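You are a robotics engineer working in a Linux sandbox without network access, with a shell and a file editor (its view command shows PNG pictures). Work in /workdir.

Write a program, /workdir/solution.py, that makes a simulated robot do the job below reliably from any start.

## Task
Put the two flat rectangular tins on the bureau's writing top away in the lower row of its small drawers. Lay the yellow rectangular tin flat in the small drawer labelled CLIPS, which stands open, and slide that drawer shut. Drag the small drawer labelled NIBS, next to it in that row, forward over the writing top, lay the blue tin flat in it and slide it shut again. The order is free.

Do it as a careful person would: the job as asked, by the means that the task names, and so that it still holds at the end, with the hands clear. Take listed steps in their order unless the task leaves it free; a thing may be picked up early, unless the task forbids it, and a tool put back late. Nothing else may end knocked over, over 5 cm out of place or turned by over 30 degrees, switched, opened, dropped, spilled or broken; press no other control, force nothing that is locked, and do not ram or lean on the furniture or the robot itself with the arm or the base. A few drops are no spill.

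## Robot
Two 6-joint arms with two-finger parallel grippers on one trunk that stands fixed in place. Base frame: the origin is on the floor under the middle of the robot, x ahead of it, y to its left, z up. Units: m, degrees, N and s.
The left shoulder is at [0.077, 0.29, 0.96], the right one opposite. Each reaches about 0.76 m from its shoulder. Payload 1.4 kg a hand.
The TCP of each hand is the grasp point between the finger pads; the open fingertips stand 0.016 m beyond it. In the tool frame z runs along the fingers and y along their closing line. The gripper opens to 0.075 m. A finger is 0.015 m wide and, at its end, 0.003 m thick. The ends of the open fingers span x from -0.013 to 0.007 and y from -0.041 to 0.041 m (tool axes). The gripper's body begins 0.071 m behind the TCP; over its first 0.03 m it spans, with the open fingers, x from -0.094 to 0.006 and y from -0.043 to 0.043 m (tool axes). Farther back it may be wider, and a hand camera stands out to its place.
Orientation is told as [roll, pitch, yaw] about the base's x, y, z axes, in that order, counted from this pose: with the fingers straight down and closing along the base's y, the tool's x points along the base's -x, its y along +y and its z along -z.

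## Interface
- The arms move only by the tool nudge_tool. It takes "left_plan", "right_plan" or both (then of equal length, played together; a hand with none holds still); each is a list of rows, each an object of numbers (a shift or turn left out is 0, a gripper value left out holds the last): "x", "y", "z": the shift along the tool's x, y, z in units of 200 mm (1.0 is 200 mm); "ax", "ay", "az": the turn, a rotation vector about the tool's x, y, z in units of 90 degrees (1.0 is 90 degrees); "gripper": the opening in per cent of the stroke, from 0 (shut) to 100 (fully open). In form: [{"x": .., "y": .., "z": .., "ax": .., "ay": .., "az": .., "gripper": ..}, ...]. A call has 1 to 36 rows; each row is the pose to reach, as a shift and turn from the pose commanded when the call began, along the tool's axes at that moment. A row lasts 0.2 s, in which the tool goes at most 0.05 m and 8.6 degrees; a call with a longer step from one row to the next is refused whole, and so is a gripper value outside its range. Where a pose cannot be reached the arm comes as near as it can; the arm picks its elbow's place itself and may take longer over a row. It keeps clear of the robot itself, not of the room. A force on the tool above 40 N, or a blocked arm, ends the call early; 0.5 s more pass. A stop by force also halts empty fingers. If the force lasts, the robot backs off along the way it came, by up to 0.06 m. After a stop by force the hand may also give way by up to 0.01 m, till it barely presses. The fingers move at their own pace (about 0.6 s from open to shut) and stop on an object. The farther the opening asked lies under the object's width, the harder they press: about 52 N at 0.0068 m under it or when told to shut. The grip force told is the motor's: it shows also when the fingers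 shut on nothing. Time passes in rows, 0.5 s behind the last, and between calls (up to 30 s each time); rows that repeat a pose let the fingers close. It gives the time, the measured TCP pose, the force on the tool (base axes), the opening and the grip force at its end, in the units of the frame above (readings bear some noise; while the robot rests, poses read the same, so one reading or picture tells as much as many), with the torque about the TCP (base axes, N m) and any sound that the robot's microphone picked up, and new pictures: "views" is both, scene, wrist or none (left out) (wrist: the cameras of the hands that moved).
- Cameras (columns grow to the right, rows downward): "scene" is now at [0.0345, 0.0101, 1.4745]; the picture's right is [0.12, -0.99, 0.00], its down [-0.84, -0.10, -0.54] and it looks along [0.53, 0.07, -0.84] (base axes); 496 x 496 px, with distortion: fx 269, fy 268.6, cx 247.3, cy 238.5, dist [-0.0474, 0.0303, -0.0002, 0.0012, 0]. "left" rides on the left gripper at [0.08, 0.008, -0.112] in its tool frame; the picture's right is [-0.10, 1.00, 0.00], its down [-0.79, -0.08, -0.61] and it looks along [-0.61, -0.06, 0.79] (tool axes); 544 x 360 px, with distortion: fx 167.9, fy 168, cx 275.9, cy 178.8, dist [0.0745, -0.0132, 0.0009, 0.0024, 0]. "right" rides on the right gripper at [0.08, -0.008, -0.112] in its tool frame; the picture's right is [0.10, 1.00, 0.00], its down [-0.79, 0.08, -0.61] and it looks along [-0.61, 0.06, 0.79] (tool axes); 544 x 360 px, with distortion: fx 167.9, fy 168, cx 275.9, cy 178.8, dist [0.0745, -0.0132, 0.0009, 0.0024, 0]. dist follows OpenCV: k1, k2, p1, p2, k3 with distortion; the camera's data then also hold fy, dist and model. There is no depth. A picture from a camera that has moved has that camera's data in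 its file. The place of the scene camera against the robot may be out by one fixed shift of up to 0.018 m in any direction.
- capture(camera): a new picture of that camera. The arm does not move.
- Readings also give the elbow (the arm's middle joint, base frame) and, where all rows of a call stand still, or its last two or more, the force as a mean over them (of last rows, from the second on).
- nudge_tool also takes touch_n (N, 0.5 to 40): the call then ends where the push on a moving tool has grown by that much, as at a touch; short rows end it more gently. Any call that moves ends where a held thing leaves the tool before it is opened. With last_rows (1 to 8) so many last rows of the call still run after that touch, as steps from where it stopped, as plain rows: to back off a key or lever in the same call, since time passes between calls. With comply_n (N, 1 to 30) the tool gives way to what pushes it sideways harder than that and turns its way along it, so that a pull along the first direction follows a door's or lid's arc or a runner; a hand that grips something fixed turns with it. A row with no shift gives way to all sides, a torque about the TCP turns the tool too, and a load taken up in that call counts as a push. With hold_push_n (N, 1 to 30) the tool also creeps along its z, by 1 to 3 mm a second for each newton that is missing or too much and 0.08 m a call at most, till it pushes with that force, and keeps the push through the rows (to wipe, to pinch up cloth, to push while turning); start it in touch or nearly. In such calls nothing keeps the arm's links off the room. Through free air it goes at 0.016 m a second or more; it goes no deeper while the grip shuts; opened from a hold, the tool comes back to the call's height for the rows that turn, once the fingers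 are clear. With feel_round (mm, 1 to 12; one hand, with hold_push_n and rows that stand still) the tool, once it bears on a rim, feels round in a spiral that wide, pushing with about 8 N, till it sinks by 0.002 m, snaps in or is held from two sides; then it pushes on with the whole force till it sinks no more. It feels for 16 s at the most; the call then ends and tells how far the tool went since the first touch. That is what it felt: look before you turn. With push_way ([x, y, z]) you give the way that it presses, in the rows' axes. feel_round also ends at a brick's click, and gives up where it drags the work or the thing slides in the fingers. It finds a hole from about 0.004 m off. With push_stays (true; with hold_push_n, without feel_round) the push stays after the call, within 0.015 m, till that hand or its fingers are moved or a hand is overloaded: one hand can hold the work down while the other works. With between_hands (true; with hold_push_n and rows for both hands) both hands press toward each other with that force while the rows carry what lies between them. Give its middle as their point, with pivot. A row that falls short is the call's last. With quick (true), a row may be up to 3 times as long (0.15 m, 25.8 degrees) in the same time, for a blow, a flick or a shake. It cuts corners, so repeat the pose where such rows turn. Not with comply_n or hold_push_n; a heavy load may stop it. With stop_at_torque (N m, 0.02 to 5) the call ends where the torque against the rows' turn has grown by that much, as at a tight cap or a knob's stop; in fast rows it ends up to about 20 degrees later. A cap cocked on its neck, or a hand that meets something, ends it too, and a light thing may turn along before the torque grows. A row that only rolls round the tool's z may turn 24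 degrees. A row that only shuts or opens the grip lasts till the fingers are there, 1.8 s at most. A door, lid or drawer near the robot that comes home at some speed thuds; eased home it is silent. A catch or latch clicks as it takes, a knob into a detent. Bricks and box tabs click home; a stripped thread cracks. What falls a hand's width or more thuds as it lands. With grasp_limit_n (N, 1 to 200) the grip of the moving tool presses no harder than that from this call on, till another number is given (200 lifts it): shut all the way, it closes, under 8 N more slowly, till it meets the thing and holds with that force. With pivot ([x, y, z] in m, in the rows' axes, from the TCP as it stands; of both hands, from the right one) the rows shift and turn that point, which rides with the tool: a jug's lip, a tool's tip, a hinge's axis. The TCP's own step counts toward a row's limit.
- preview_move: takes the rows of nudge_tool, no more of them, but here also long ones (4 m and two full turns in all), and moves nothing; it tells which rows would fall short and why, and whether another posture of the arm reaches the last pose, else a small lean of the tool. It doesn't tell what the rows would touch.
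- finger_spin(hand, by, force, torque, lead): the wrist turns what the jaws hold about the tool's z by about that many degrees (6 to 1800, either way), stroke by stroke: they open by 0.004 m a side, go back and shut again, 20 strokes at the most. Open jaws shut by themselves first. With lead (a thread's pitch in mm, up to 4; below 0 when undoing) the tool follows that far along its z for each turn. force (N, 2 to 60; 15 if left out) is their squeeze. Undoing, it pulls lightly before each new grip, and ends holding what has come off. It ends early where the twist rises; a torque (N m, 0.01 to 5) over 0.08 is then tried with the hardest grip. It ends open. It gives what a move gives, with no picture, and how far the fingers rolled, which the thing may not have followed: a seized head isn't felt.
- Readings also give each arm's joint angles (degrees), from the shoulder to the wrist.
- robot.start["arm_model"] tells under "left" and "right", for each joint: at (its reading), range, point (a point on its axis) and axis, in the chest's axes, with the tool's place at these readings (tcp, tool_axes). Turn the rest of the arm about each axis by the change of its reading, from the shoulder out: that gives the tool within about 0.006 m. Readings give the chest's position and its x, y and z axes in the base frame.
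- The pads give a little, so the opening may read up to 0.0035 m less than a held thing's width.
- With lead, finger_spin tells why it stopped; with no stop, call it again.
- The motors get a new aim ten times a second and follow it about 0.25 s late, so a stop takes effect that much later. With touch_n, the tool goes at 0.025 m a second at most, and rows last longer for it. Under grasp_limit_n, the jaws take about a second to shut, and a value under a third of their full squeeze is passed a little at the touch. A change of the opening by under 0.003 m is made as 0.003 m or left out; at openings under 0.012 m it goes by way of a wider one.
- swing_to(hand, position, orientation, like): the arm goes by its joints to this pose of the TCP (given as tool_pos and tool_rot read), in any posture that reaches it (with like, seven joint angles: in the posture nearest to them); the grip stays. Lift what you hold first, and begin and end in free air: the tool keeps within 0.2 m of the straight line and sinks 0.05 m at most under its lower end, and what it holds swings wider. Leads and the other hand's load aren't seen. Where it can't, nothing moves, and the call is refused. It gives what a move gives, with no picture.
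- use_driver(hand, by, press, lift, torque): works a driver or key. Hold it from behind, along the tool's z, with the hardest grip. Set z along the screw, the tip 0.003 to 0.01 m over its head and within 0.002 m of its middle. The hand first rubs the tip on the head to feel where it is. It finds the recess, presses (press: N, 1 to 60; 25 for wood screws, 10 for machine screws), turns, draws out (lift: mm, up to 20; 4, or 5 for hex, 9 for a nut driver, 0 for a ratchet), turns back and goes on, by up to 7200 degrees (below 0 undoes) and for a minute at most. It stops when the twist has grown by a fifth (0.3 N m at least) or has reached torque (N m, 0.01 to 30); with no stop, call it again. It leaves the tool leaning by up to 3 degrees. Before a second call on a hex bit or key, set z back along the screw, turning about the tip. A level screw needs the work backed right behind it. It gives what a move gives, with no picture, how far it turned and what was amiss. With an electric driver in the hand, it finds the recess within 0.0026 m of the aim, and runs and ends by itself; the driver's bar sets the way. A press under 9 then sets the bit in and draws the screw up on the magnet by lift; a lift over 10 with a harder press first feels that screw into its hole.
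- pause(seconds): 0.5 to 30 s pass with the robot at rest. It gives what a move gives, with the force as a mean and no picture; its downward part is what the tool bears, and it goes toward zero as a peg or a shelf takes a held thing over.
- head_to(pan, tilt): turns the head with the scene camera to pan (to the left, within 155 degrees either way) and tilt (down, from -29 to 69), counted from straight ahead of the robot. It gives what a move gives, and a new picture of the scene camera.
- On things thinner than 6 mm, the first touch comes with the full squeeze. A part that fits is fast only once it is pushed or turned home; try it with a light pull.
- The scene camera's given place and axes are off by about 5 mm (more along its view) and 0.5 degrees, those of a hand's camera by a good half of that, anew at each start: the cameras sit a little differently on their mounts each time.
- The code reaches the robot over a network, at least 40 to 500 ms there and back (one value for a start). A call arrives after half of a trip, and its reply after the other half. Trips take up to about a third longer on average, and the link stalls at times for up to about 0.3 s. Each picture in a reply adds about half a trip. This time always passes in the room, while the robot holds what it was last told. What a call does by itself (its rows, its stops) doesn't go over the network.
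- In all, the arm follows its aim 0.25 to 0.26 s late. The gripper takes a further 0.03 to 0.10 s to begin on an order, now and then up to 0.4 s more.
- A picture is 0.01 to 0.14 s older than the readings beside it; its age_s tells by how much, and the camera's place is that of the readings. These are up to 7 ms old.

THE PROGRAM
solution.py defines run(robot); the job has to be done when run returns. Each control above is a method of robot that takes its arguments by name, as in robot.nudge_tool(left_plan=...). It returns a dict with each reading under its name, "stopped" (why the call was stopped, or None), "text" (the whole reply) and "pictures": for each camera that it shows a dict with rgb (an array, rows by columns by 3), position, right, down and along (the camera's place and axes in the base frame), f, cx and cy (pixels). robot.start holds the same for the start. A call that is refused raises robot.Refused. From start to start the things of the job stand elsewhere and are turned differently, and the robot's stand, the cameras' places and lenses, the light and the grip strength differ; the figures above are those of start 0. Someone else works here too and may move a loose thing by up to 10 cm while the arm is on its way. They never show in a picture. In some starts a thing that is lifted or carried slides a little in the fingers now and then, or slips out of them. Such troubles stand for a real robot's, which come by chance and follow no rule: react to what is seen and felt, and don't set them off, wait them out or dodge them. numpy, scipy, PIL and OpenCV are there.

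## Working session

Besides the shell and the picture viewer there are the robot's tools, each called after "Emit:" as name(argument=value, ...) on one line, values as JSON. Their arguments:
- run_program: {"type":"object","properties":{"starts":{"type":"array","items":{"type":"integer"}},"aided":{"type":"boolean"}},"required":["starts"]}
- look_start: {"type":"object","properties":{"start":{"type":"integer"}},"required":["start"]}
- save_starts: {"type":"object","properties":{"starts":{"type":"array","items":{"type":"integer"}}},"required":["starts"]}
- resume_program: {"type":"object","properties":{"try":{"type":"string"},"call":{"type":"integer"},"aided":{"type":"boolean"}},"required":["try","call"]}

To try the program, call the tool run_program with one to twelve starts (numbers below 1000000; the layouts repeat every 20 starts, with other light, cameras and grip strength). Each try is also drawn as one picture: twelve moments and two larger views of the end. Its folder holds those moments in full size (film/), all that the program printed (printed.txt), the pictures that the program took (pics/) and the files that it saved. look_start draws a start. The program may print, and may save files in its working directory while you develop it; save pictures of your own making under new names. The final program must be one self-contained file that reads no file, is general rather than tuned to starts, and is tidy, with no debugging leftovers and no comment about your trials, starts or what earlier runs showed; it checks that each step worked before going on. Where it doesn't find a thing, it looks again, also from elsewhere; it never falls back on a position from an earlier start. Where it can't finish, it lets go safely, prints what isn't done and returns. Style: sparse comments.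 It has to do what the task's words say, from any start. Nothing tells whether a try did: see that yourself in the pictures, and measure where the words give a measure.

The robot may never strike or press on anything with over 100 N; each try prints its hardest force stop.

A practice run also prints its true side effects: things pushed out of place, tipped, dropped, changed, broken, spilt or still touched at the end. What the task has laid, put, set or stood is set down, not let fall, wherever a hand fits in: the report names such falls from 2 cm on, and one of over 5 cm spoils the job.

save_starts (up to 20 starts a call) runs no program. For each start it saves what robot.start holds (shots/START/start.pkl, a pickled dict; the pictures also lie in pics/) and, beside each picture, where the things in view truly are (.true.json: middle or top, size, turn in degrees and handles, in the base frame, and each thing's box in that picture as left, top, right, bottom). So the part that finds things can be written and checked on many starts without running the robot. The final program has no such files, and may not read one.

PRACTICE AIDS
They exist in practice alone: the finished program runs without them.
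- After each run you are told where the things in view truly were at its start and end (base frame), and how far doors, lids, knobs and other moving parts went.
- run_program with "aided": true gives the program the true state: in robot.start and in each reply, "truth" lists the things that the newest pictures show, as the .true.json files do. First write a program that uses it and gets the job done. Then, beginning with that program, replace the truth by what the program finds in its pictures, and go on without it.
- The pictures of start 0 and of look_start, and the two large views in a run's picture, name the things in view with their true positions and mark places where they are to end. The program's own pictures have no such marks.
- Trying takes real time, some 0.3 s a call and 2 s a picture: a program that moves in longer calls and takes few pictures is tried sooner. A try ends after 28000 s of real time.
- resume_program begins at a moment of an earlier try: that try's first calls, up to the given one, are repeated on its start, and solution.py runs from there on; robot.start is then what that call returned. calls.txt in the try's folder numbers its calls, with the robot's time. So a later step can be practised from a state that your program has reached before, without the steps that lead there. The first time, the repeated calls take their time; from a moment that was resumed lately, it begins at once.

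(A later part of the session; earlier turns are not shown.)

View /tmp/m.png

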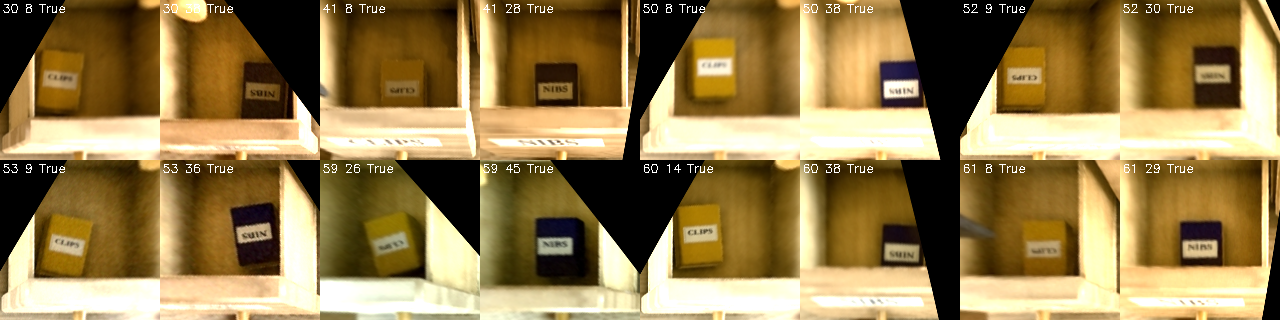

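```bash
cd /workdir/dev && wc -l p*.py && cat p5_job.py
```

```text
  247 p1_model.py
  337 p2_see.py
  178 p3_arm.py
  274 p4_plan.py
  502 p5_job.py
 1538 total
from p4_plan import *  # BUILD-DROP


# ---------------------------------------------------------------- the job

class Job:
    def __init__(self, robot):
        self.robot = robot
        self.arms = [Arm(robot, "left"), Arm(robot, "right")]
        self.desk = Desk()
        self.active = None
        self.loose = list(DRAWER_OF)
        self.left_open = list(COLUMN)
        self.taken = None
        self.missed = None
        self.sinks = {}
        self.looks = 0

    # ------------------------------------------------------------ moving and looking

    def find_bureau(self):
        for arm in self.arms:
            arm.follow([PARKED])
        pan = self.robot.start["head pan, tilt"][0]
        nearer = self.arms[0 if pan > 0 else 1]
        for count, swing in enumerate((0, 0, 0, -40, 40, -80, 80, -130, 130)):
            if count == 1:
                nearer.follow([PARKED + (60, 0, 0, 0, 0, 0)])
            reply = self.robot.head_to(pan=float(np.clip(pan + swing, -150, 150)), tilt=35.0 if count == 2 else 48.0)
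            bureau, labels = find_bureau(View(reply["pictures"]["scene"]))
            trace("bureau", bureau[:2, 3] * 1000, round(heading(bureau), 1), labels)  # BUILD-DROP
            if labels >= 4:
                for arm in self.arms:
                    arm.bureau = bureau
                self.active = nearer if count else None
                return
        raise Failure("the bureau was not found")

    def move(self, arm, q, gap=None, without=None, step=0.025):
        """Takes an arm through free air to a joint pose, with the other one parked."""
        if self.active not in (None, arm):
            self.move(self.active, PARKED, FULL_GAP)
        self.active = arm
        later = gap is not None and gap > arm.gap + 0.002 and clearance(arm, arm.q, self.desk, gap) < 0.008
        width, margin = arm.gap if later else max(gap or 0, arm.gap), 0.02 if arm.located else 0.04
        for count in range(4):
            goal = lookout(arm, self.desk, TOP_PROBES[0], 0.05, count) if count else q
            path = route(arm, self.desk, goal, width, arm.held, without, margin)
            if path is not None and count:
                trace("  detour")  # BUILD-DROP
                self.check(arm, arm.follow(path, step))
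                path = route(arm, self.desk, q, width, arm.held, without, margin)
            if path is not None:
                self.check(arm, arm.follow(path, step, None if later else gap))
                if later:
                    arm.grip(gap)
                return
        raise Setback("no free way for the %s arm" % arm.name)

    def reach(self, arm, T, step=0.01, within=0.0025):
        """Takes the tool straight to a pose nearby."""
        self.check(arm, arm.follow([arm.joints(T)], step))
        self.check(arm, arm.settle(arm.joints(T), within))

    def check(self, arm, stopped):
        if arm.held is not None:
            if stopped:
                arm.grip(0)
            if abs(arm.gap - arm.width) > 0.007:
                arm.held = None
                raise Setback("the tin slipped out of the fingers")
        if stopped:
            raise Setback(stopped)

    def look(self, arm):
        """Takes a picture and brings the hand's pose, the drawers and a carried tin up to date."""
        view, desk = arm.picture(), self.desk
        if arm.held is not None:
            self.see_held(arm, view, self.taken[0])
        if arm.correct(view, desk.labels(), desk.screens()):
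            for name in COLUMN:
                slid = drawer_opening(view, arm.tool() @ arm.mount, name, desk.screens(name))
                if slid is not None:
                    trace("  " + name, round(slid * 1000, 1))  # BUILD-DROP
                    desk.slid[name] = float(np.clip(slid, 0, TRAVEL))
                    desk.unsure.discard(name)
        trace("look", arm, desk)  # BUILD-DROP
        return view

    def see_held(self, arm, view, colour):
        """Notes where a carried tin is if it has plainly slid in the fingers."""
        tip = pose((0, 0, 0.01), np.eye(3))

        def held(p):
            return nudged(tip, p) @ inverse(tip) @ arm.held

        camera, screens = arm.tool() @ arm.mount, self.desk.screens()
        image, fits = tint(view, camera, colour), []
        for spread in ((0.0005, 0.0005, 0.0005, 0.5), (0.005, 0.001, 0.005, 15)):
            fits.append(fit_tin(view, image, camera, lambda p: arm.tool() @ held(p), np.array(spread), screens))
        (_, seen, stayed, _), (p, _, slid, _) = fits
        trace("  held", p * (1000, 1000, 1000, 1), round(seen, 2), round(stayed, 2), round(slid, 2))  # BUILD-DROP
        if seen > 0.6 and slid > max(stayed + 0.2, 0.75):
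            arm.held = held(p)
        blank_out(view, [apply(inverse(arm.mount) @ arm.held, TIN_POINTS)], 5)

    def spot(self, arm, view, colour):
        tin = find_tin(view, arm.tool() @ arm.mount, colour, self.desk.screens(), self.desk.tins.get(colour))
        trace("  spot", colour, None if tin is None else (tin[:2, 3] * 1000, round(heading(tin), 1)))  # BUILD-DROP
        if tin is not None:
            self.desk.tins[colour] = tin
        return tin

    def look_round(self, probes, tries, only=None):
        """Yields pictures of the probes from one place after another."""
        middle = probes.mean(0)
        arms = sorted(self.arms, key=lambda arm: arm.distance(middle) - 0.08 * (arm is self.active))
        arms = [only] if only else [arm for arm in arms if arm is arms[0] or arm.distance(middle) < 0.72]
        for count in range(tries):
            arm = arms[count // 2 % len(arms)]
            self.looks += 1
            margin = 0.03 if arm.located else 0.06
            self.move(arm, lookout(arm, self.desk, probes, margin, self.looks * (count > 0)), FULL_GAP)
            view = self.look(arm)
            if arm.located:
                yield arm, view

    def survey(self, colour):
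        """Looks for a tin on the writing top."""
        self.desk.tins.pop(colour, None)
        for probes, tries in zip(TOP_PROBES, (2, 4)):
            for arm, view in self.look_round(probes, tries):
                for other in self.loose:
                    self.spot(arm, view, other)
                if colour in self.desk.tins:
                    return True
        return False

    def ready(self, arm):
        """Lets an arm find its true pose before it works near anything."""
        if not arm.located and not any(self.look_round(TOP_PROBES[0], 4, arm)):
            raise Failure("the %s hand does not see the drawers" % arm.name)

    def measure(self, name):
        """How far a drawer stands out."""
        y, z = grid(COLUMN[name] + np.linspace(-0.045, 0.045, 5), LABEL_Z[0] + np.array([-0.01, 0.01]))
        views = self.look_round(np.c_[0 * y - self.desk.slid[name] - 0.003, y, z], 6)
        while name in self.desk.unsure:
            if next(views, None) is None:
                raise Failure("the label of the %s drawer is not seen" % name)
        return self.desk.slid[name]

    def in_drawer(self, colour):
        name = DRAWER_OF[colour]
        if self.measure(name) < 0.06:
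            return False
        x, y = grid(np.linspace(-0.075, -0.035, 5), COLUMN[name] + np.linspace(-0.035, 0.035, 5))
        for arm, view in self.look_round(np.c_[x, y, 0 * x + FLOOR + 2 * TIN_HALF[2]], 4):
            inside = lies_inside(view, arm.tool() @ arm.mount, colour, self.desk.drawers() + CABINET_BOXES)
            trace("  inside", inside)  # BUILD-DROP
            if inside:
                return True
        return False

    # ------------------------------------------------------------ choosing grasps

    def sink(self, arm, name, side, tilt, along):
        """How far the middle of a tin held that way has still to sink when its end meets the drawer's floor."""
        key = arm.name, name, side % 2, tilt, round(along, 4)
        if arm.distance((-0.05, COLUMN[name], FLOOR)) > 0.74:
            return np.inf
        if key not in self.sinks:
            bare = self.desk.changed(**{name: TRAVEL})
            bare.tins = {}
            sink = laying(arm, bare, name, inverse(grasp(side, tilt, along)), grip_width(side))[1]
            self.sinks[key] = sink if sink < MOST_SINK else np.inf
        return self.sinks[key]

    def best_grasp(self, colour):
        """The least sink, with its arm and grasp, for a tin where it lies now."""
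        name, tin = DRAWER_OF[colour], self.desk.tins[colour]
        desk, options = self.desk.changed(**{name: TRAVEL}), [(np.inf, np.inf, None, None)]
        for arm in self.arms:
            farthest = {}
            for side, tilt, along, room in grasps(arm, desk, colour, tin):
                if 10 <= tilt <= 40 and farthest.setdefault((side, tilt), along) == along:
                    sink = self.sink(arm, name, side, tilt, along)
                    ease = min(joint_room(arm.joints(tin @ grasp(side, tilt, along))), 14)
                    cost = sink + 0.003 * (side % 2) - 0.0004 * ease - 0.4 * min(room, 0.01)
                    options.append((cost, sink, arm, (side, tilt, along)))
        return min(options, key=lambda option: option[0])[1:]

    def places(self, colour, keep_free):
        """Poses for a tin on the free writing top, each with the sink that it promises."""
        name = DRAWER_OF[colour]
        desk = self.desk.changed(**{name: TRAVEL})
        x, y, yaw = grid(np.arange(-0.245, -0.16, 0.015), np.arange(-0.11, 0.2, 0.025), np.arange(-180, 180, 15.0))
        places = pose(np.c_[x, y, 0 * x + TOP + TIN_HALF[2]], turn(2, yaw))
        corners = apply(places, TIN_POINTS)
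        free = box_distance(corners, desk.obstacles(colour)).min(1) > 0.025
        free &= box_distance(corners, keep_free).min(1) > 0.015
        places = places[free & (corners[..., 0].min(1) > TOP_X[0] + 0.012) & (corners[..., 1].max(1) < TOP_Y[1] - 0.025)]
        # Where the way has to be cleared, any place is better than none.
        value = np.full(len(places), 2 * MOST_SINK if keep_free else np.inf)
        for arm in self.arms:
            for tilt in np.arange(10.0, 41, 5):
                sink = self.sink(arm, name, 0, tilt, FAR_END[0])
                for side in (0, 2):
                    T = places @ grasp(side, tilt, FAR_END[0])
                    # A place should do also if the tin ends up a little off.
                    ease = joint_room(arm.joints(T))
                    worth = sink + 0.001 * np.maximum(14 - ease, 0)
                    better = np.flatnonzero((value > worth) & (ease > 5))
                    better = better[grasp_room(arm, desk, colour, T[better], side) > 0.012]
                    value[better] = worth[better]
        return places[value < 1], value[value < 1]

    def best_place(self, colour, keep_free):
        """The least sink after setting the tin down elsewhere, with the arm, grasp and place for that."""
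        tin, (places, value) = self.desk.tins[colour], self.places(colour, keep_free)
        options = [(np.inf, np.inf, None, None, None)]
        for arm in self.arms if len(places) else ():
            found = grasps(arm, self.desk, colour, tin)
            for side in range(4):
                own = sorted((0.0001 * tilt + 0.15 * abs(along + 0.005) - 0.5 * min(room, 0.012), tilt, along)
                             for s, tilt, along, room in found if s == side)
                for cost, tilt, along in own[:1] + own[4::6]:
                    fits = grasp_room(arm, self.desk, colour, places @ grasp(side, tilt, along), side) > 0.008
                    cost += 0.004 * (side % 2) + 0.002 * (arm is not self.active)
                    total = np.where(fits, value + cost + 0.01 * travel(tin, places), np.inf)
                    best = np.argmin(total)
                    if fits[best]:
                        options.append((total[best], value[best], arm, (side, tilt, along), places[best]))
        return min(options, key=lambda option: option[0])[1:]

    def best_hold(self, name, hold, inmost, desk):
        """The arm and the parameters for pulling or pushing a drawer."""
        arms = [arm for arm in self.arms if arm.distance((-0.02 - inmost, COLUMN[name], KNOB_Z)) < 0.77]
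        options = [(*handling(arm, desk, name, hold, inmost), arm) for arm in arms]
        trace("hold", [(o[0], round(o[1] * 1000, 1), o[3].name) for o in options])  # BUILD-DROP
        options = [option for option in options if option[1] > 0.0005]
        if not options:
            raise Failure("the %s drawer is out of reach" % name)
        p, _, _, arm = max(options, key=lambda option: option[2] + 0.002 * (option[3] is self.active))
        return arm, p

    # ------------------------------------------------------------ tins

    def pick(self, arm, colour, grip):
        self.ready(arm)
        planned, gap = self.desk.tins[colour], open_width(grip[0])
        self.move(arm, arm.joints(backed(planned @ grasp(*grip), HOVER)), gap, colour)
        try:
            planned = self.aim(arm, colour, planned, 0.02, True)
            self.reach(arm, backed(planned @ grasp(*grip), 0.018), within=0.004)
            planned = self.aim(arm, colour, planned, 0.012)
            self.reach(arm, planned @ grasp(*grip))
            planned = self.aim(arm, colour, planned, 0.012)
            self.check(arm, arm.settle(arm.joints(planned @ grasp(*grip)), 0.005))
            arm.grip(0)
            arm.width = grip_width(grip[0]) - 0.001
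            trace("  gripped", arm.gap)  # BUILD-DROP
            if abs(arm.gap - arm.width) > 0.004:
                raise Setback("the fingers did not close on the tin")
        except Setback:
            arm.grip(gap)
            arm.follow([arm.joints(backed(arm.tool(), 0.025))], 0.012)
            raise
        held = inverse(arm.tool()) @ planned
        arm.held = inverse(grasp(*grip))
        arm.held[[0, 2], 3] = held[[0, 2], 3]
        self.taken = colour, grip, planned
        del self.desk.tins[colour]
        self.check(arm, arm.follow([lifted(arm, self.desk, arm.tool())], 0.01))
        self.look(arm)

    def aim(self, arm, colour, planned, leeway, first=False):
        """The pose of the tin that is about to be taken, after another look at it."""
        tin = self.spot(arm, self.look(arm), colour)
        if tin is None:
            # A tin that has been found again where it was missed before is just hard to see from here.
            if first and (self.missed is None or np.linalg.norm((self.missed - planned)[:3, 3]) > 0.008):
                self.missed = self.desk.tins.pop(colour)
                raise Setback("the tin is not seen where it lay")
            return planned
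        turned = (heading(tin) - heading(planned) + 90) % 180 - 90
        if np.linalg.norm((tin - planned)[:3, 3]) > leeway or abs(turned) > 24:
            raise Setback("the tin lies elsewhere now")
        return pose(tin[:3, 3], turn(2, heading(planned) + turned / 3))

    def set_down(self, arm, place):
        colour, grip, _ = self.taken
        T = place @ grasp(*grip)
        self.move(arm, lifted(arm, self.desk, T), step=0.02)
        self.look(arm)
        up = (T @ arm.held)[:3, 2]
        lean = np.clip(np.degrees(np.arctan2(np.cross(up, UP) @ T[:3, 1], up[2])), -15, 15)
        T = nudged(T, np.array([0, 0, 0, -lean]))
        lowest = apply(T, np.vstack([apply(arm.held, TIN_POINTS), finger_points(arm.width)]))[:, 2].min()
        T = shifted(T, (TOP - 0.001 - lowest) * UP)
        self.reach(arm, T, 0.008, 0.006)
        self.desk.tins[colour] = place
        arm.held = None
        arm.grip(open_width(grip[0]))
        self.check(arm, arm.follow([arm.joints(backed(T, HOVER))], 0.012))
        self.spot(arm, self.look(arm), colour)

    def lay(self, arm, name):
        """Lowers the carried tin into a drawer and lets go of it there."""
        planned = goal = None
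        for _ in range(6):
            if planned is not arm.held or joint_room(arm.joints(goal)) < -1:
                planned = arm.held
                goal, sink = laying(arm, self.desk, name, planned, arm.width)
                trace("laying", goal[:3, 3] * 1000, round(sink * 1000, 1))  # BUILD-DROP
                if sink > MOST_SINK + 0.007:
                    break
                above, middle = way_in(arm, self.desk, goal, planned, arm.width)
                self.move(arm, arm.joints(above), step=0.02)
                self.look(arm)
                continue
            try:
                self.check(arm, arm.settle(arm.joints(above), 0.004))
                self.reach(arm, middle, 0.008, 0.004)
                self.look(arm)
                self.check(arm, arm.settle(arm.joints(middle), 0.003))
                self.check(arm, arm.follow([arm.joints(goal)], 0.008))
                if (arm.tool() - goal)[2, 3] > 0.003:
                    self.check(arm, arm.settle(arm.joints(goal), 0.003, 1))
                miss = (arm.tool() - goal)[:3, 3]
                trace("release", miss * 1000, (arm.tool() @ arm.held)[:3, 3] * 1000)  # BUILD-DROP
                if miss[2] < 0.012 and np.linalg.norm(miss[:2]) < 0.012:
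                    arm.held = None
                    arm.grip(arm.gap + RELEASE)
                    return
            finally:
                arm.follow(arm.joints(np.stack([middle, above]))[int(arm.tool()[2, 3] > middle[2, 3]):], 0.012)
            self.check(arm, None)
            self.look(arm)
        raise Setback("the tin cannot be brought down in the drawer")

    # ------------------------------------------------------------ drawers

    def slide(self, arm, name, poses, start, end, force):
        """Moves a drawer with the tool, in stages that make up for the arm's give; with a force, on to its stop."""
        pulls = end > start
        self.desk.unsure.add(name)
        try:
            for count, slid in enumerate(np.linspace(start, end, 2 + int(abs(end - start) / 0.026))[1:]):
                stopped = arm.follow([arm.joints(poses(slid))], 0.008, keep=count > 0)
                if pulls and arm.gap < 0.007:
                    raise Setback("the knob slipped out of the fingers")
                self.check(arm, stopped)
            if force:
                arm.press(-1 if pulls else 1, force)
        finally:
            slid = float(np.clip(poses(0)[0, 3] - arm.tool()[0, 3], 0, TRAVEL))
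            self.desk.slid[name] = slid if pulls else min(slid, self.desk.slid[name])
            arm.relax()

    def pull(self, arm, name, p, force):
        self.ready(arm)
        T = on_knob(name, self.desk.slid[name], p)
        self.move(arm, arm.joints(shifted(T, -0.04 * T[:3, 2])), KNOB_GAP)
        try:
            for back in (0.02, 0):
                self.look(arm)
                T = on_knob(name, self.desk.slid[name], p)
                self.reach(arm, shifted(T, -back * T[:3, 2]), 0.008, 0.004 if back else 0.0025)
            arm.grip(0, 45)
            trace("  knob", arm.gap)  # BUILD-DROP
            if not 0.007 < arm.gap < 0.026:
                raise Setback("the fingers did not close on the knob")
            start = self.desk.slid[name]
            self.slide(arm, name, lambda slid: on_knob(name, slid, p), start, max(TRAVEL - 0.006, start + 0.001), force)
        finally:
            arm.grip(KNOB_GAP, 45)
            arm.follow([arm.joints(shifted(arm.tool(), -0.035 * arm.tool()[:3, 2]))], 0.012)
        self.look(arm)

    def push(self, name, end, force=None):
        arm, p = self.best_hold(name, on_front, 0 if force else end, self.desk)
        self.ready(arm)
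        self.move(arm, arm.joints(on_front(name, self.desk.slid[name] + 0.022, p)), 0.0)
        self.look(arm)
        try:
            self.slide(arm, name, lambda slid: on_front(name, slid, p), self.desk.slid[name] + 0.022, end, force)
        finally:
            arm.follow([arm.joints(on_front(name, self.desk.slid[name] + 0.035, p))], 0.012)
        self.look(arm)

    def shut(self, name):
        for force in (10, 17, 24, 30, None):
            with suppress(Setback):
                if self.measure(name) < 0.002:
                    self.left_open.remove(name)
                    return
                if force:
                    self.push(name, 0.004, force)
        raise Failure("the %s drawer does not shut" % name)

    # ------------------------------------------------------------ the whole

    def put_away(self, colour):
        """Gets a tin into its drawer step by step, starting afresh after each setback."""
        name, moves, pulls, pushed, laid = DRAWER_OF[colour], 0, 0, False, False
        self.desk.tins.pop(colour, None)
        for _ in range(20):
            try:
                self.put_back()
                if laid and self.in_drawer(colour):
                    return
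                if colour not in self.desk.tins and not self.survey(colour):
                    if self.in_drawer(colour):
                        return
                    if laid:
                        print("The %s tin was let go inside the %s drawer, but is not seen lying flat." % (colour, name))
                        return
                    raise Failure("the %s tin is not seen" % colour)
                laid, slid = False, self.measure(name)
                is_open, keep_free = slid > TRAVEL - (0.004 if pulls < 2 else 0.01), []
                if not is_open:
                    bare = self.desk.changed()
                    del bare.tins[colour]
                    puller, hold = self.best_hold(name, on_knob, slid, bare)
                    keep_free = sweep(name, hold)
                blocks = box_distance(apply(self.desk.tins[colour], TIN_POINTS), keep_free).min() < 0.005
                sink, arm, grip = self.best_grasp(colour)
                trace("direct", colour, round(sink * 1000, 1), arm and arm.name, grip, blocks)  # BUILD-DROP
                if blocks or sink > (0.027 if moves < 2 else MOST_SINK):
                    better, mover, first_grip, place = self.best_place(colour, keep_free)
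                    trace("staged", round(better * 1000, 1), mover and mover.name, first_grip, place is not None and (place[:2, 3] * 1000, round(heading(place))))  # BUILD-DROP
                    if better < (np.inf if blocks else sink - 0.006):
                        self.pick(mover, colour, first_grip)
                        self.set_down(mover, place)
                        moves += 1
                        continue
                if blocks:
                    raise Failure("the %s tin lies in the way of its drawer and cannot be taken there" % colour)
                if is_open and sink == np.inf:
                    if pushed:
                        raise Failure("the %s tin cannot be taken where it lies" % colour)
                    # The open drawer may keep the hand from the tin.
                    pushed = True
                    self.push(name, 0.04)
                elif not is_open:
                    pulls += 1
                    self.pull(puller, name, hold, min(5 * pulls ** 2, 25))
                else:
                    self.pick(arm, colour, grip)
                    self.lay(arm, name)
                    laid = True
            except Setback as setback:  # BUILD-DROP
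                trace("SETBACK", setback)  # BUILD-DROP
            except Setback:
                continue
        raise Failure("the %s tin went wrong too often" % colour)

    def put_back(self):
        if self.active is not None and self.active.held is not None:
            self.set_down(self.active, self.taken[2])

    def attempt(self, step, *arguments):
        try:
            step(*arguments)
        except (Failure, self.robot.Refused) as failure:
            trace("FAILURE", failure)  # BUILD-DROP
            print("Trouble:", failure)
            return False
        return True

    def withdraw(self):
        """Frees the hand that has worked last and takes it away from the bureau."""
        arm = self.active
        if arm is None:
            return
        if not any(self.attempt(self.put_back) for _ in range(2)) and arm.held is not None:
            tin = apply(arm.tool() @ arm.held, TIN_POINTS)
            arm.follow([arm.joints(shifted(arm.tool(), (TOP - tin[:, 2].min()) * UP))], 0.008)
            arm.held = None
            arm.grip(arm.gap + RELEASE)
        any(self.attempt(self.move, arm, PARKED, FULL_GAP) for _ in range(3))

    def run(self):
        if self.attempt(self.find_bureau):
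            # What fails at first may work once the other tin is out of the way.
            for colour in 2 * list(DRAWER_OF):
                if colour in self.loose and self.attempt(self.put_away, colour):
                    self.loose.remove(colour)
                    self.desk.tins.pop(colour, None)
                if colour not in self.loose and DRAWER_OF[colour] in self.left_open:
                    self.attempt(self.shut, DRAWER_OF[colour])
            self.withdraw()
        for colour, name in DRAWER_OF.items():
            if colour in self.loose:
                print("Not done: the %s tin is not seen lying in the %s drawer." % (colour, name))
            if name in self.left_open and (self.desk.slid[name] > 0.002 or name in self.desk.unsure):
                print("Not done: the %s drawer is not shut." % name)


def run(robot):
    Job(robot).run()
```

```bash
cd /workdir/dev && cat p3_arm.py p4_plan.py
```

```text
from p2_see import *  # BUILD-DROP


# ---------------------------------------------------------------- the arms

class Arm:
    """Moves one arm by its joints and keeps track of where its hand truly is."""

    def __init__(self, robot, name):
        self.robot, self.name, self.side = robot, name, 1 if name == "left" else -1
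        self.note(robot.start)
        self.command = self.reading
        self.bureau = np.eye(4)
        self.errors, self.steady = np.zeros(10), np.zeros(10)
        self.doubt = np.diag([1.0, 1.0, 1.2, 2.5, 2.5, 2.0, 0.016, 0.016, 0.0015, 0.8]) ** 2
        self.located, self.held, self.width = False, None, 0.0
        self.mount, self.mount_fit = inverse(self.reading) @ View(robot.start["pictures"][name]).T, 0.0
        self.told_mount = self.mount
        self.lens = self.masked(robot.start["pictures"][name])

    def note(self, reply):
        R = Rotation.from_euler("xyz", reply[self.name + "_tool_rot"], degrees=True).as_matrix()
        self.reading = pose(reply[self.name + "_tool_pos"], R @ FINGERS_DOWN)
        self.q = solve(self.side, self.reading)
        self.gap, self.angles = reply[self.name + "_finger_gap"], list(reply[self.name + "_joint angles"])

    def calibrate(self, picture):
        if self.mount_fit < 0.92 and self.gap > FULL_GAP - 0.001:
            mount, fit = fit_mount(View(picture), self.told_mount, self.side)
            if fit > self.mount_fit:
                self.mount, self.mount_fit = mount, fit

    def frame(self, errors):
        """The bureau's pose in the base frame; errors holds six joint offsets and four corrections of that pose."""
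        return self.bureau @ pose(errors[..., 6:9], turn(2, errors[..., 9]))

    def tool(self, q=None):
        return inverse(self.frame(self.errors)) @ forward(self.side, (self.q if q is None else q) + self.errors[:6])

    def joints(self, T, least_elbow=ELBOW_STRAIGHT):
        return solve(self.side, self.frame(self.errors) @ T, least_elbow) - self.errors[:6]

    def distance(self, point):
        return np.linalg.norm((apply(self.frame(self.errors), np.array([point]))[0] - shoulder(self.side))[:2])

    def friction(self, q):
        """How far the joints stay behind their command when they move."""
        reach = np.linalg.norm(forward(self.side, q)[:2, 3] - shoulder(self.side)[:2])
        return np.array([0.2, 0.05 + 0.9 * reach, 0.35, 0.3, 0.35, 0.3])

    def within_reach(self, T):
        return forward(self.side, np.clip(solve(self.side, T, 20), JOINT_LOW - (7, 7, 24, 3, 7, 4), JOINT_HIGH + 3))

    def send(self, poses, gap=None, **options):
        """Commands the poses row by row. Returns why the arm did not get through them, or None."""
        for first in range(0, len(poses), 36):
            part = self.within_reach(poses[first:first + 36])
            twists = to_twist(inverse(self.command) @ part) / ((0.2,) * 3 + (90,) * 3)
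            rows = [dict(zip(("x", "y", "z", "ax", "ay", "az"), map(float, twist))) for twist in twists]
            if gap is not None:
                rows[0]["gripper"] = float(np.clip(100 * gap / FULL_GAP, 0, 100))
            reply = self.robot.nudge_tool(**{self.name + "_plan": rows}, views="none", **options)
            self.note(reply)
            trace("send", self, reply)  # BUILD-DROP
            if reply["stopped"] or "out of reach" in reply["text"]:
                self.resync()
                return reply["stopped"] or "a pose was out of reach"
            self.command = part[-1]
        return None

    def resync(self):
        """Makes the commanded pose known again after a call has been cut short."""
        self.command = self.within_reach(self.reading)
        angles = Rotation.from_matrix(self.command[:3, :3] @ FINGERS_DOWN).as_euler("xyz", degrees=True)
        trace("  resync")  # BUILD-DROP
        with suppress(self.robot.Refused):
            self.note(self.robot.swing_to(hand=self.name, position=self.command[:3, 3].tolist(),
                                          orientation=angles.tolist(), like=self.angles))
            trace("  synced", (self.reading - self.command)[:3, 3] * 1000)  # BUILD-DROP

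    def follow(self, path, step=0.025, gap=None, keep=False):
        """Goes through joint poses, at step metres a row, slowly at both ends. Returns why it was stopped.

        The command leads each joint by its friction, or with keep by as much as it does now.
        """
        corners = np.vstack([self.q, path])
        fine = resample(corners, np.linspace(0, len(corners) - 1, 20 * len(corners)))
        poses = forward(self.side, fine)
        gone = np.maximum(travel(poses[:-1], poses[1:]), 0.004 * abs(np.diff(fine, axis=0)).max(1))
        gone = np.append(0, np.cumsum(gone + 1e-9))
        count = int(np.ceil(gone[-1] / step)) + 3
        pace = np.minimum(np.minimum(np.arange(1, count + 1) / 2, np.arange(count, 0, -1) / 3.5), 1)
        Q = resample(fine, np.interp(np.cumsum(pace) / pace.sum() * gone[-1], gone, np.arange(len(fine))))
        lead, turned, way, commands = solve(self.side, self.command) - self.q, self.q, np.zeros(6), []
        for q in np.vstack([Q, Q[-1], Q[-1]]):
            moves = abs(q - turned) > 0.06
            way, turned = np.where(moves, np.sign(q - turned), way), np.where(moves, q, turned)
            if not keep:
                lead = lead + np.clip(SAG + way * self.friction(q) - lead, -0.7, 0.7) * abs(way)
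            commands.append(q + lead)
        stopped = self.send(forward(self.side, np.array(commands)), gap)
        trace("follow", self, Q[-1], way)  # BUILD-DROP
        return stopped

    def settle(self, goal, within, tries=3):
        for _ in range(tries):
            miss = to_twist(inverse(self.reading) @ forward(self.side, goal))
            if np.linalg.norm(miss * (1, 1, 1, 0.001, 0.001, 0.001)) < within:
                break
            stopped = self.send(line(self.command, self.command @ from_twist(0.85 * miss), 3)[[0, 1, 2, 2]])
            trace("follow", self, goal, np.zeros(6))  # BUILD-DROP
            if stopped:
                return stopped
        return None

    def press(self, sign, force):
        """Creeps into the bureau or out of it until the force has grown by so much."""
        steps = np.cumsum(np.linspace(0.0008, 0.0026, 36))[:, None] * sign * self.frame(self.errors)[:3, 0]
        self.send(shifted(self.command, steps), touch_n=force)
        trace("follow", self, self.q, np.zeros(6))  # BUILD-DROP

    def relax(self):
        """Stops pulling or pushing."""
        self.send(line(self.command, forward(self.side, self.q + SAG), 5))

    def grip(self, gap, force=30):
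        return self.send(self.command[None], gap, grasp_limit_n=force)

    def picture(self):
        """A picture from the hand's camera, taken at rest."""
        for _ in range(3):
            reply = self.robot.capture(camera=self.name)
            picture = reply["pictures"][self.name]
            if np.linalg.norm((self.reading @ self.told_mount)[:3, 3] - picture["position"]) < 0.003:
                break
            trace("  still moving")  # BUILD-DROP
            self.note(self.robot.pause(seconds=0.5))
        trace("capture", self, reply)  # BUILD-DROP
        return self.masked(picture)

    def masked(self, picture):
        self.calibrate(picture)
        view = View(picture)
        blank_out(view, [apply(inverse(self.mount), part) for part in hand_outline(self.gap)], 3)
        return view

    def correct(self, view, edges, screens):
        """Improves the joint offsets and the bureau's pose from the edges of the labels in view.

        The offsets are a steady part plus some play that differs from look to look.
        """
        camera = self.tool() @ self.mount
        edges = edges[:, ~hidden(camera[:3, 3], edges[0], screens)]
        if view.shows(view.pixels(apply(inverse(camera), edges[0]))).sum() < 15:
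            return False

        def to_camera(p):
            return inverse(forward(self.side, self.q + p[..., :6]) @ self.mount) @ self.frame(p)

        prior = self.doubt + np.diag(PLAY ** 2)
        root, image = np.linalg.cholesky(prior), view.paper(1.0)

        def score(z):
            T = to_camera(self.steady + z @ root.T)
            contrast, seen = contrast_along(view, image, apply(T, 2 * edges[0] - edges[2]), apply(T, edges[2]))
            return (np.clip(contrast, -30, 30) * seen).sum(1) - 12 * (z ** 2).sum(1)

        first = self.steady + search(score, np.ones(10), 600, 7) @ root.T
        errors, doubt, agree = fit_edges(view, view.paper(), lambda p: apply(to_camera(p), edges),
                                         self.steady, prior, (4, 3, 2, 2), 6, first, 0.001)
        seen = view.shows(view.pixels(apply(to_camera(errors), edges[0]))).sum()
        trace("correct", self, errors, agree.sum(), seen)  # BUILD-DROP
        if agree.sum() < max(15, 0.5 * seen):
            return False
        gain = self.doubt @ np.linalg.inv(prior)
        self.errors, self.steady = errors, self.steady + gain @ (errors - self.steady)
        self.doubt, self.located = self.doubt - gain @ (prior - doubt) @ gain.T, True
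        return True
from p3_arm import *  # BUILD-DROP


# ---------------------------------------------------------------- planning

class Desk:
    """What is known of the drawers and the tins, in the bureau's frame."""

    def __init__(self):
        self.slid = {"CLIPS": TRAVEL, "NIBS": 0.0}
        self.unsure = set()
        self.tins = {}

    def changed(self, **slid):
        other = Desk()
        other.slid, other.tins = {**self.slid, **slid}, dict(self.tins)
        return other

    def labels(self):
        """The edges of the labels whose places are known."""
        edges = label_edges(list(self.slid.values())).reshape(3, 8, -1, 3)
        return np.delete(edges, [i for i, name in enumerate(self.slid) if name in self.unsure], 1).reshape(3, -1, 3)

    def drawers(self, without=None):
        return [box for name, slid in self.slid.items() if name != without for box in drawer_boxes(name, slid)]

    def screens(self, without=None):
        return self.drawers(without) + CABINET_BOXES[:3]

    def floors(self):
        return [DESK_BOX] + [(-slid, 0.05, COLUMN[name] - 0.07, COLUMN[name] + 0.07, TOP, FLOOR)
                             for name, slid in self.slid.items()]

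    def obstacles(self, without=None):
        boxes = CABINET_BOXES + self.drawers(without) + [OTHER_THINGS_BOX]
        for colour, tin in self.tins.items():
            if colour != without:
                corners = apply(tin, TIN_POINTS)
                boxes.append(tuple(np.c_[corners.min(0), corners.max(0)].ravel()))
        return boxes


def clearance(arm, q, desk, gap, held=None, without=None, may_rest=False):
    """The least room round the arm; with may_rest, fingers and tin may touch what they would stand on."""
    T, joints = links(arm.side, q + arm.errors[:6])
    to_bureau = inverse(arm.frame(arm.errors))
    obstacles, floors = desk.obstacles(without), desk.floors()
    tips = finger_points(gap) if held is None else np.vstack([finger_points(gap), apply(held, TIN_POINTS)])
    room = box_distance(apply(to_bureau @ T, tips), obstacles if may_rest else obstacles + floors).min(-1)
    for middles, radii in ((apply(T, HAND_BALLS[0]), HAND_BALLS[1] + 0.003), arm_balls(joints)):
        room = np.minimum(room, (box_distance(apply(to_bureau, middles), obstacles + floors) - radii).min(-1))
    own = box_distance(apply(T, np.vstack([tips[::12], HAND_BALLS[0][-14:]])), ROBOT_BOXES).min(-1) - 0.03
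    return np.minimum(np.minimum(room, own), 0.03 + 0.01 * (joint_room(q) - 3))


def evolve(score, spread, count, rounds, seed=0):
    """The best parameters near zero, by differential evolution."""
    rng = np.random.default_rng(seed)
    pool = rng.normal(size=(2 * count, len(spread))) * spread
    pool[0] = 0
    scores = score(pool)
    for _ in range(rounds):
        order = np.argsort(-scores)[:count]
        pool, scores = pool[order], scores[order]
        good, a, b = (pool[rng.integers(n, size=count)] for n in (count // 6, count, count))
        trial = pool + rng.uniform(0.4, 0.9, (count, 1)) * (good - pool + a - b)
        results = score(trial)
        pool[results > scores], scores = trial[results > scores], np.maximum(scores, results)
    return pool[np.argmax(scores)]


def reach_yaw(arm, point):
    """The direction from the arm's shoulder to a point, in the bureau's frame."""
    way = np.asarray(point) - apply(inverse(arm.frame(arm.errors)), shoulder(arm.side)[None])[0]
    return np.degrees(np.arctan2(way[1], way[0]))


def route(arm, desk, goal, gap, held=None, without=None, margin=0.02):
    """Joint poses that lead to goal, clear of everything, or None."""
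    ends = np.array([arm.q, goal])
    T = arm.tool(ends)
    end_room = clearance(arm, ends, desk, gap, held, without)
    at = np.r_[np.arange(8) / 8, 1 + np.arange(18) / 18, 2 + np.arange(9) / 8]

    def corners(p):
        vias = np.clip(arm.joints(nudged(T, p.reshape(-1, 2, 4))), np.minimum(JOINT_LOW, ends.min(0)), JOINT_HIGH)
        return np.stack([ends[0] + 0 * vias[:, 0], vias[:, 0], vias[:, 1], goal + 0 * vias[:, 0]], 1)

    def lack(p):
        Q = resample(corners(p), at)
        tools = arm.tool(Q)
        gone = np.pad(np.cumsum(np.linalg.norm(np.diff(tools[..., :3, 3], axis=1), axis=-1), 1), ((0, 0), (1, 0)))
        wanted = np.minimum(np.minimum(end_room[0] + 0.2 * gone, end_room[1] + 0.2 * (gone[:, -1:] - gone)), margin)
        room, cost = clearance(arm, Q, desk, gap, held, without), gone[:, -1]
        if held is not None:
            # A tin is carried over the writing top, away from its edges.
            x, y, _ = np.moveaxis((tools @ held)[..., :3, 3], -1, 0)
            cost = cost + 10 * (np.maximum(TOP_X[0] + 0.05 - x, 0) + np.maximum(y - TOP_Y[1] + 0.05, 0)).mean(1)
        return np.maximum(wanted - room, 0), cost, room.min(1)

    def score(p):
        short, cost, _ = lack(p + lift)
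        return -(20 * short.max(1) + 40 * short.mean(1) + cost)

    if lack(np.zeros(8))[0].max() < 0.002:
        return goal[None]
    for seed, height in enumerate((0.03, 0.08, 0.14)):
        lift = np.array([-0.5 * height * (held is None), 0, height, 0] * 2)
        p = evolve(score, np.array([0.025, 0.02, 0.03, 6] * 2), 24, 12, seed) + lift
        if lack(p)[2][0] > min(end_room.min(), 0.5 * margin) - 0.003:
            return corners(p)[0, 1:]
    return None


def lookout(arm, desk, probes, margin, seed):
    """A joint pose from which the hand's camera sees the probes from above, and the labels."""
    rng = np.random.default_rng(seed)
    places = rng.uniform((-0.42, -0.15, 0.86), (-0.05, 0.26, 1.06), (4000, 3))
    yaw = np.clip(reach_yaw(arm, probes.mean(0)), -45, 45)
    T = tool_pose(places, *rng.uniform((5, yaw - 45, -80), (70, yaw + 45, 80), (4000, 3)).T)
    q = arm.joints(T)
    q = q[joint_room(q) > 8][:1200]
    q = q[clearance(arm, q, desk, FULL_GAP) > margin]
    if not len(q):
        raise Failure("the %s hand has no place to look from" % arm.name)
    camera = arm.tool(q) @ arm.mount

    def sight(points, facing):
        seen = arm.lens.shows(arm.lens.pixels(apply(inverse(camera), points)))
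        seen &= ~hidden(camera[:, :3, 3], points, desk.screens())
        return (seen * np.sqrt(np.minimum(detail(camera, points, facing) / 10, 1))).mean(1)

    labels = sight(desk.labels()[0, ::5], np.array([-1.0, 0, 0]))
    score = sight(probes, UP) + np.minimum(labels, 0.4) - 0.0012 * abs(q - arm.q).max(1)
    return q[np.argmax(score + rng.normal(0, 0.08 * min(seed, 1), len(q)))]


def grasp(side, tilt, along):
    """The tool's pose on a flat tin, in its frame: heading along side quarter turns, tips just off the top."""
    T = tool_pose(np.zeros(3), tilt, 90.0 * np.asarray(side))
    corner = turn(2, 90.0 * np.asarray(side))[..., 0] * np.asarray(along)[..., None] + (0.001 - TIN_HALF[2]) * UP
    return shifted(T, corner - T[..., :3, :3] @ (0.007, 0, 0.016))


def grip_width(side):
    return 2 * TIN_HALF[1 - side % 2]


def open_width(side):
    return min(grip_width(side) + 0.022, FULL_GAP)


def backed(T, height):
    """Drawn back along the fingers until it is so much higher."""
    return shifted(T, T[..., :3, 2] * (height / np.minimum(T[..., 2:3, 2], -0.5)))


def lifted(arm, desk, T):
    """The joint pose with a held tin a little above T: straight above it where there is room."""
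    q = arm.joints(np.stack([shifted(T, 0.022 * UP), backed(T, 0.022)]), JOINT_LOW[2] + 2)
    return q[np.argmax(np.minimum(clearance(arm, q, desk, arm.gap, arm.held, may_rest=True), 0.005))]


def grasp_room(arm, desk, colour, T, side):
    """The clearance of grasp poses together with the way down to them."""
    q = arm.joints(np.stack([backed(T, h) for h in (0, 0.02, HOVER)]))
    room = np.where(joint_room(q).min(0) > 2, 1.0, -1.0)
    if (room > 0).any():
        room[room > 0] = clearance(arm, q[:, room > 0], desk, open_width(side), without=colour, may_rest=True).min(0)
    return room


def grasps(arm, desk, colour, tin):
    """All (side, tilt, along, clearance) with which the arm can take a tin."""
    found = []
    for side in range(4):
        tilt, along = grid(np.arange(5, 55, 5.0), FAR_END[side % 2] - np.array([0, 0.01, 0.02, 0.028]))
        room = grasp_room(arm, desk, colour, tin @ grasp(side, tilt, along), side)
        found += [(side, t, a, r) for t, a, r in zip(tilt, along, room) if r > 0.003]
    return found


def laying(arm, desk, name, held, width):
    """The tool's pose that brings a held tin lowest into a drawer, and how far its middle then still has to sink."""
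    aim = np.array([-0.045, COLUMN[name], 0])
    yaw = np.clip(reach_yaw(arm, aim), -25, 25)
    lowest = np.vstack([apply(held, TIN_POINTS), finger_points(width)[::12]])

    def joints(p):
        T = tool_pose(aim + np.clip(p[..., :3], -0.04, 0.04) * (1, 1, 0), 55 + p[..., 3], yaw + p[..., 4], p[..., 5])
        T = shifted(T, (FLOOR - apply(T, lowest)[..., 2].min(-1) + np.maximum(p[..., 2], 0))[..., None] * UP)
        return arm.joints(T, 31)

    def cost(p):
        q = joints(p)
        T = arm.tool(q)
        tin = T @ held
        corners, room = apply(tin, TIN_POINTS), clearance(arm, q, desk, width + RELEASE, held, may_rest=True)
        outside = np.maximum(corners[..., 0].max(-1) + 0.018, 0) * 0.1
        outside += np.maximum(0.02 - desk.slid[name] - corners[..., 0].min(-1), 0)
        outside += np.maximum(abs(corners[..., 1] - COLUMN[name]).max(-1) - 0.057, 0)
        short = np.maximum(0.0045 - room, 0) + outside + 0.0003 * np.maximum(3 - joint_room(q), 0)
        steep = 0.002 * np.maximum(np.degrees(np.arccos(np.minimum(abs(tin[..., 2, 2]), 1))) - 48, 0)
        sink, fall = tin[..., 2, 3] - FLOOR - TIN_HALF[2], corners[..., 2].min(-1) - FLOOR
        total = sink + 0.5 * fall + 6 * short + steep + 0.03 * abs(T[..., 2, 1]) - 0.1 * room
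        return total, np.where((room > 0.002) & (outside < 0.003), sink, np.inf)

    p = evolve(lambda p: -cost(p)[0], np.array([0.014, 0.012, 0.015, 10, 10, 6]), 48, 50)
    return arm.tool(joints(p)), float(cost(p)[1])


def way_in(arm, desk, goal, held, width):
    """The tool's poses above the drawer and halfway down to goal."""
    def poses(p):
        middle, above = np.moveaxis(nudged(goal, p.reshape(-1, 2, 4)), 1, 0)
        rise = (RIM + 0.012 - apply(above @ held, TIN_POINTS)[..., 2].min(-1))[:, None] * UP
        return np.stack([shifted(above, rise), shifted(middle, rise / 2), goal + 0 * above], 1)

    spread = np.array([0.012, 0.005, 0.012, 6, 0.016, 0.008, 0, 9])

    def score(p):
        Q = resample(arm.joints(poses(p)), np.linspace(0, 1.9, 12))
        room = np.minimum(clearance(arm, Q, desk, width + RELEASE, held, may_rest=True), 0.016)
        return 3 * np.minimum(room - np.linspace(0.004, 0, 12), 0.008).min(1) + room.mean(1) - 0.0001 * ((p / (spread + 1e-9)) ** 2).sum(1)

    return poses(evolve(score, spread, 36, 25))[0, :2]


def on_knob(name, slid, p):
    """The tool pinching a knob, swung round its axis by p[0] and away from it by p[1]."""
    R = turn(0, p[..., 0]) @ tool_pose(np.zeros(3), 60 - p[..., 1], 0)[..., :3, :3] @ turn(0, np.clip(p[..., 2], -8, 8))
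    return pose((-slid - 0.019, COLUMN[name], KNOB_Z) - R @ (-0.003, 0, 0.004), R)


def on_front(name, slid, p):
    """The shut fingertips against a drawer's front."""
    T = tool_pose(np.zeros(3), 60 + p[..., 2], p[..., 3], p[..., 4])
    tips = apply(T, finger_points(0))
    place = np.stack([-slid - tips[..., 0].max(-1), COLUMN[name] + np.clip(p[..., 0], -0.052, 0.052),
                      0.83 + np.clip(p[..., 1], -0.02, 0.02)], -1)
    return shifted(T, place - T[..., :3, 2] * (0, 0.016, 0.016))


def handling(arm, desk, name, hold, inmost):
    """The best parameters of hold (on_knob or on_front) for a drawer's travel out from inmost, their clearance and worth."""
    spread, gap = ((35, 10, 4), KNOB_GAP) if hold is on_knob else ((0.04, 0.01, 10, 20, 25), 0)

    def room(p):
        result = 1.0
        for slid in np.linspace(inmost, TRAVEL + 0.025, 5):
            T = hold(name, slid, p)
            result = np.minimum(result, clearance(arm, arm.joints(T), desk, gap, without=name))
            parts = drawer_boxes(name, slid)[:1] if hold is on_knob else drawer_boxes(name, slid)[3:]
            tips = box_distance(apply(T, finger_points(gap)), parts).min(-1)
            result = np.minimum(result, tips + 0.008 * (hold is on_knob))
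        return result

    def score(p):
        T = hold(name, inmost, p)
        ease = np.minimum(joint_room(arm.joints(T)), 20)
        return np.minimum(room(p), 0.015) + 0.0003 * ease + 0.015 * T[..., 0, 2]

    p = evolve(score, np.array(spread, float), 36, 16)
    return p, float(room(p)), float(score(p))


def sweep(name, p):
    """Boxes round all that passes low over the writing top when a drawer is pulled out by its knob."""
    T = on_knob(name, 0, p)
    middles = apply(T, np.vstack([finger_points(KNOB_GAP), HAND_BALLS[0]]))
    radii = np.append(np.zeros(len(middles) - len(HAND_BALLS[1])), HAND_BALLS[1])
    low = middles[:, 2] - radii < TOP + 0.024
    boxes = [(x - r - TRAVEL - 0.03, x + r, y - r, y + r, TOP, RIM) for (x, y, _), r in zip(middles[low], radii[low])]
    return boxes + [(-TRAVEL - 0.03, 0, COLUMN[name] - 0.075, COLUMN[name] + 0.075, TOP, RIM)]
```

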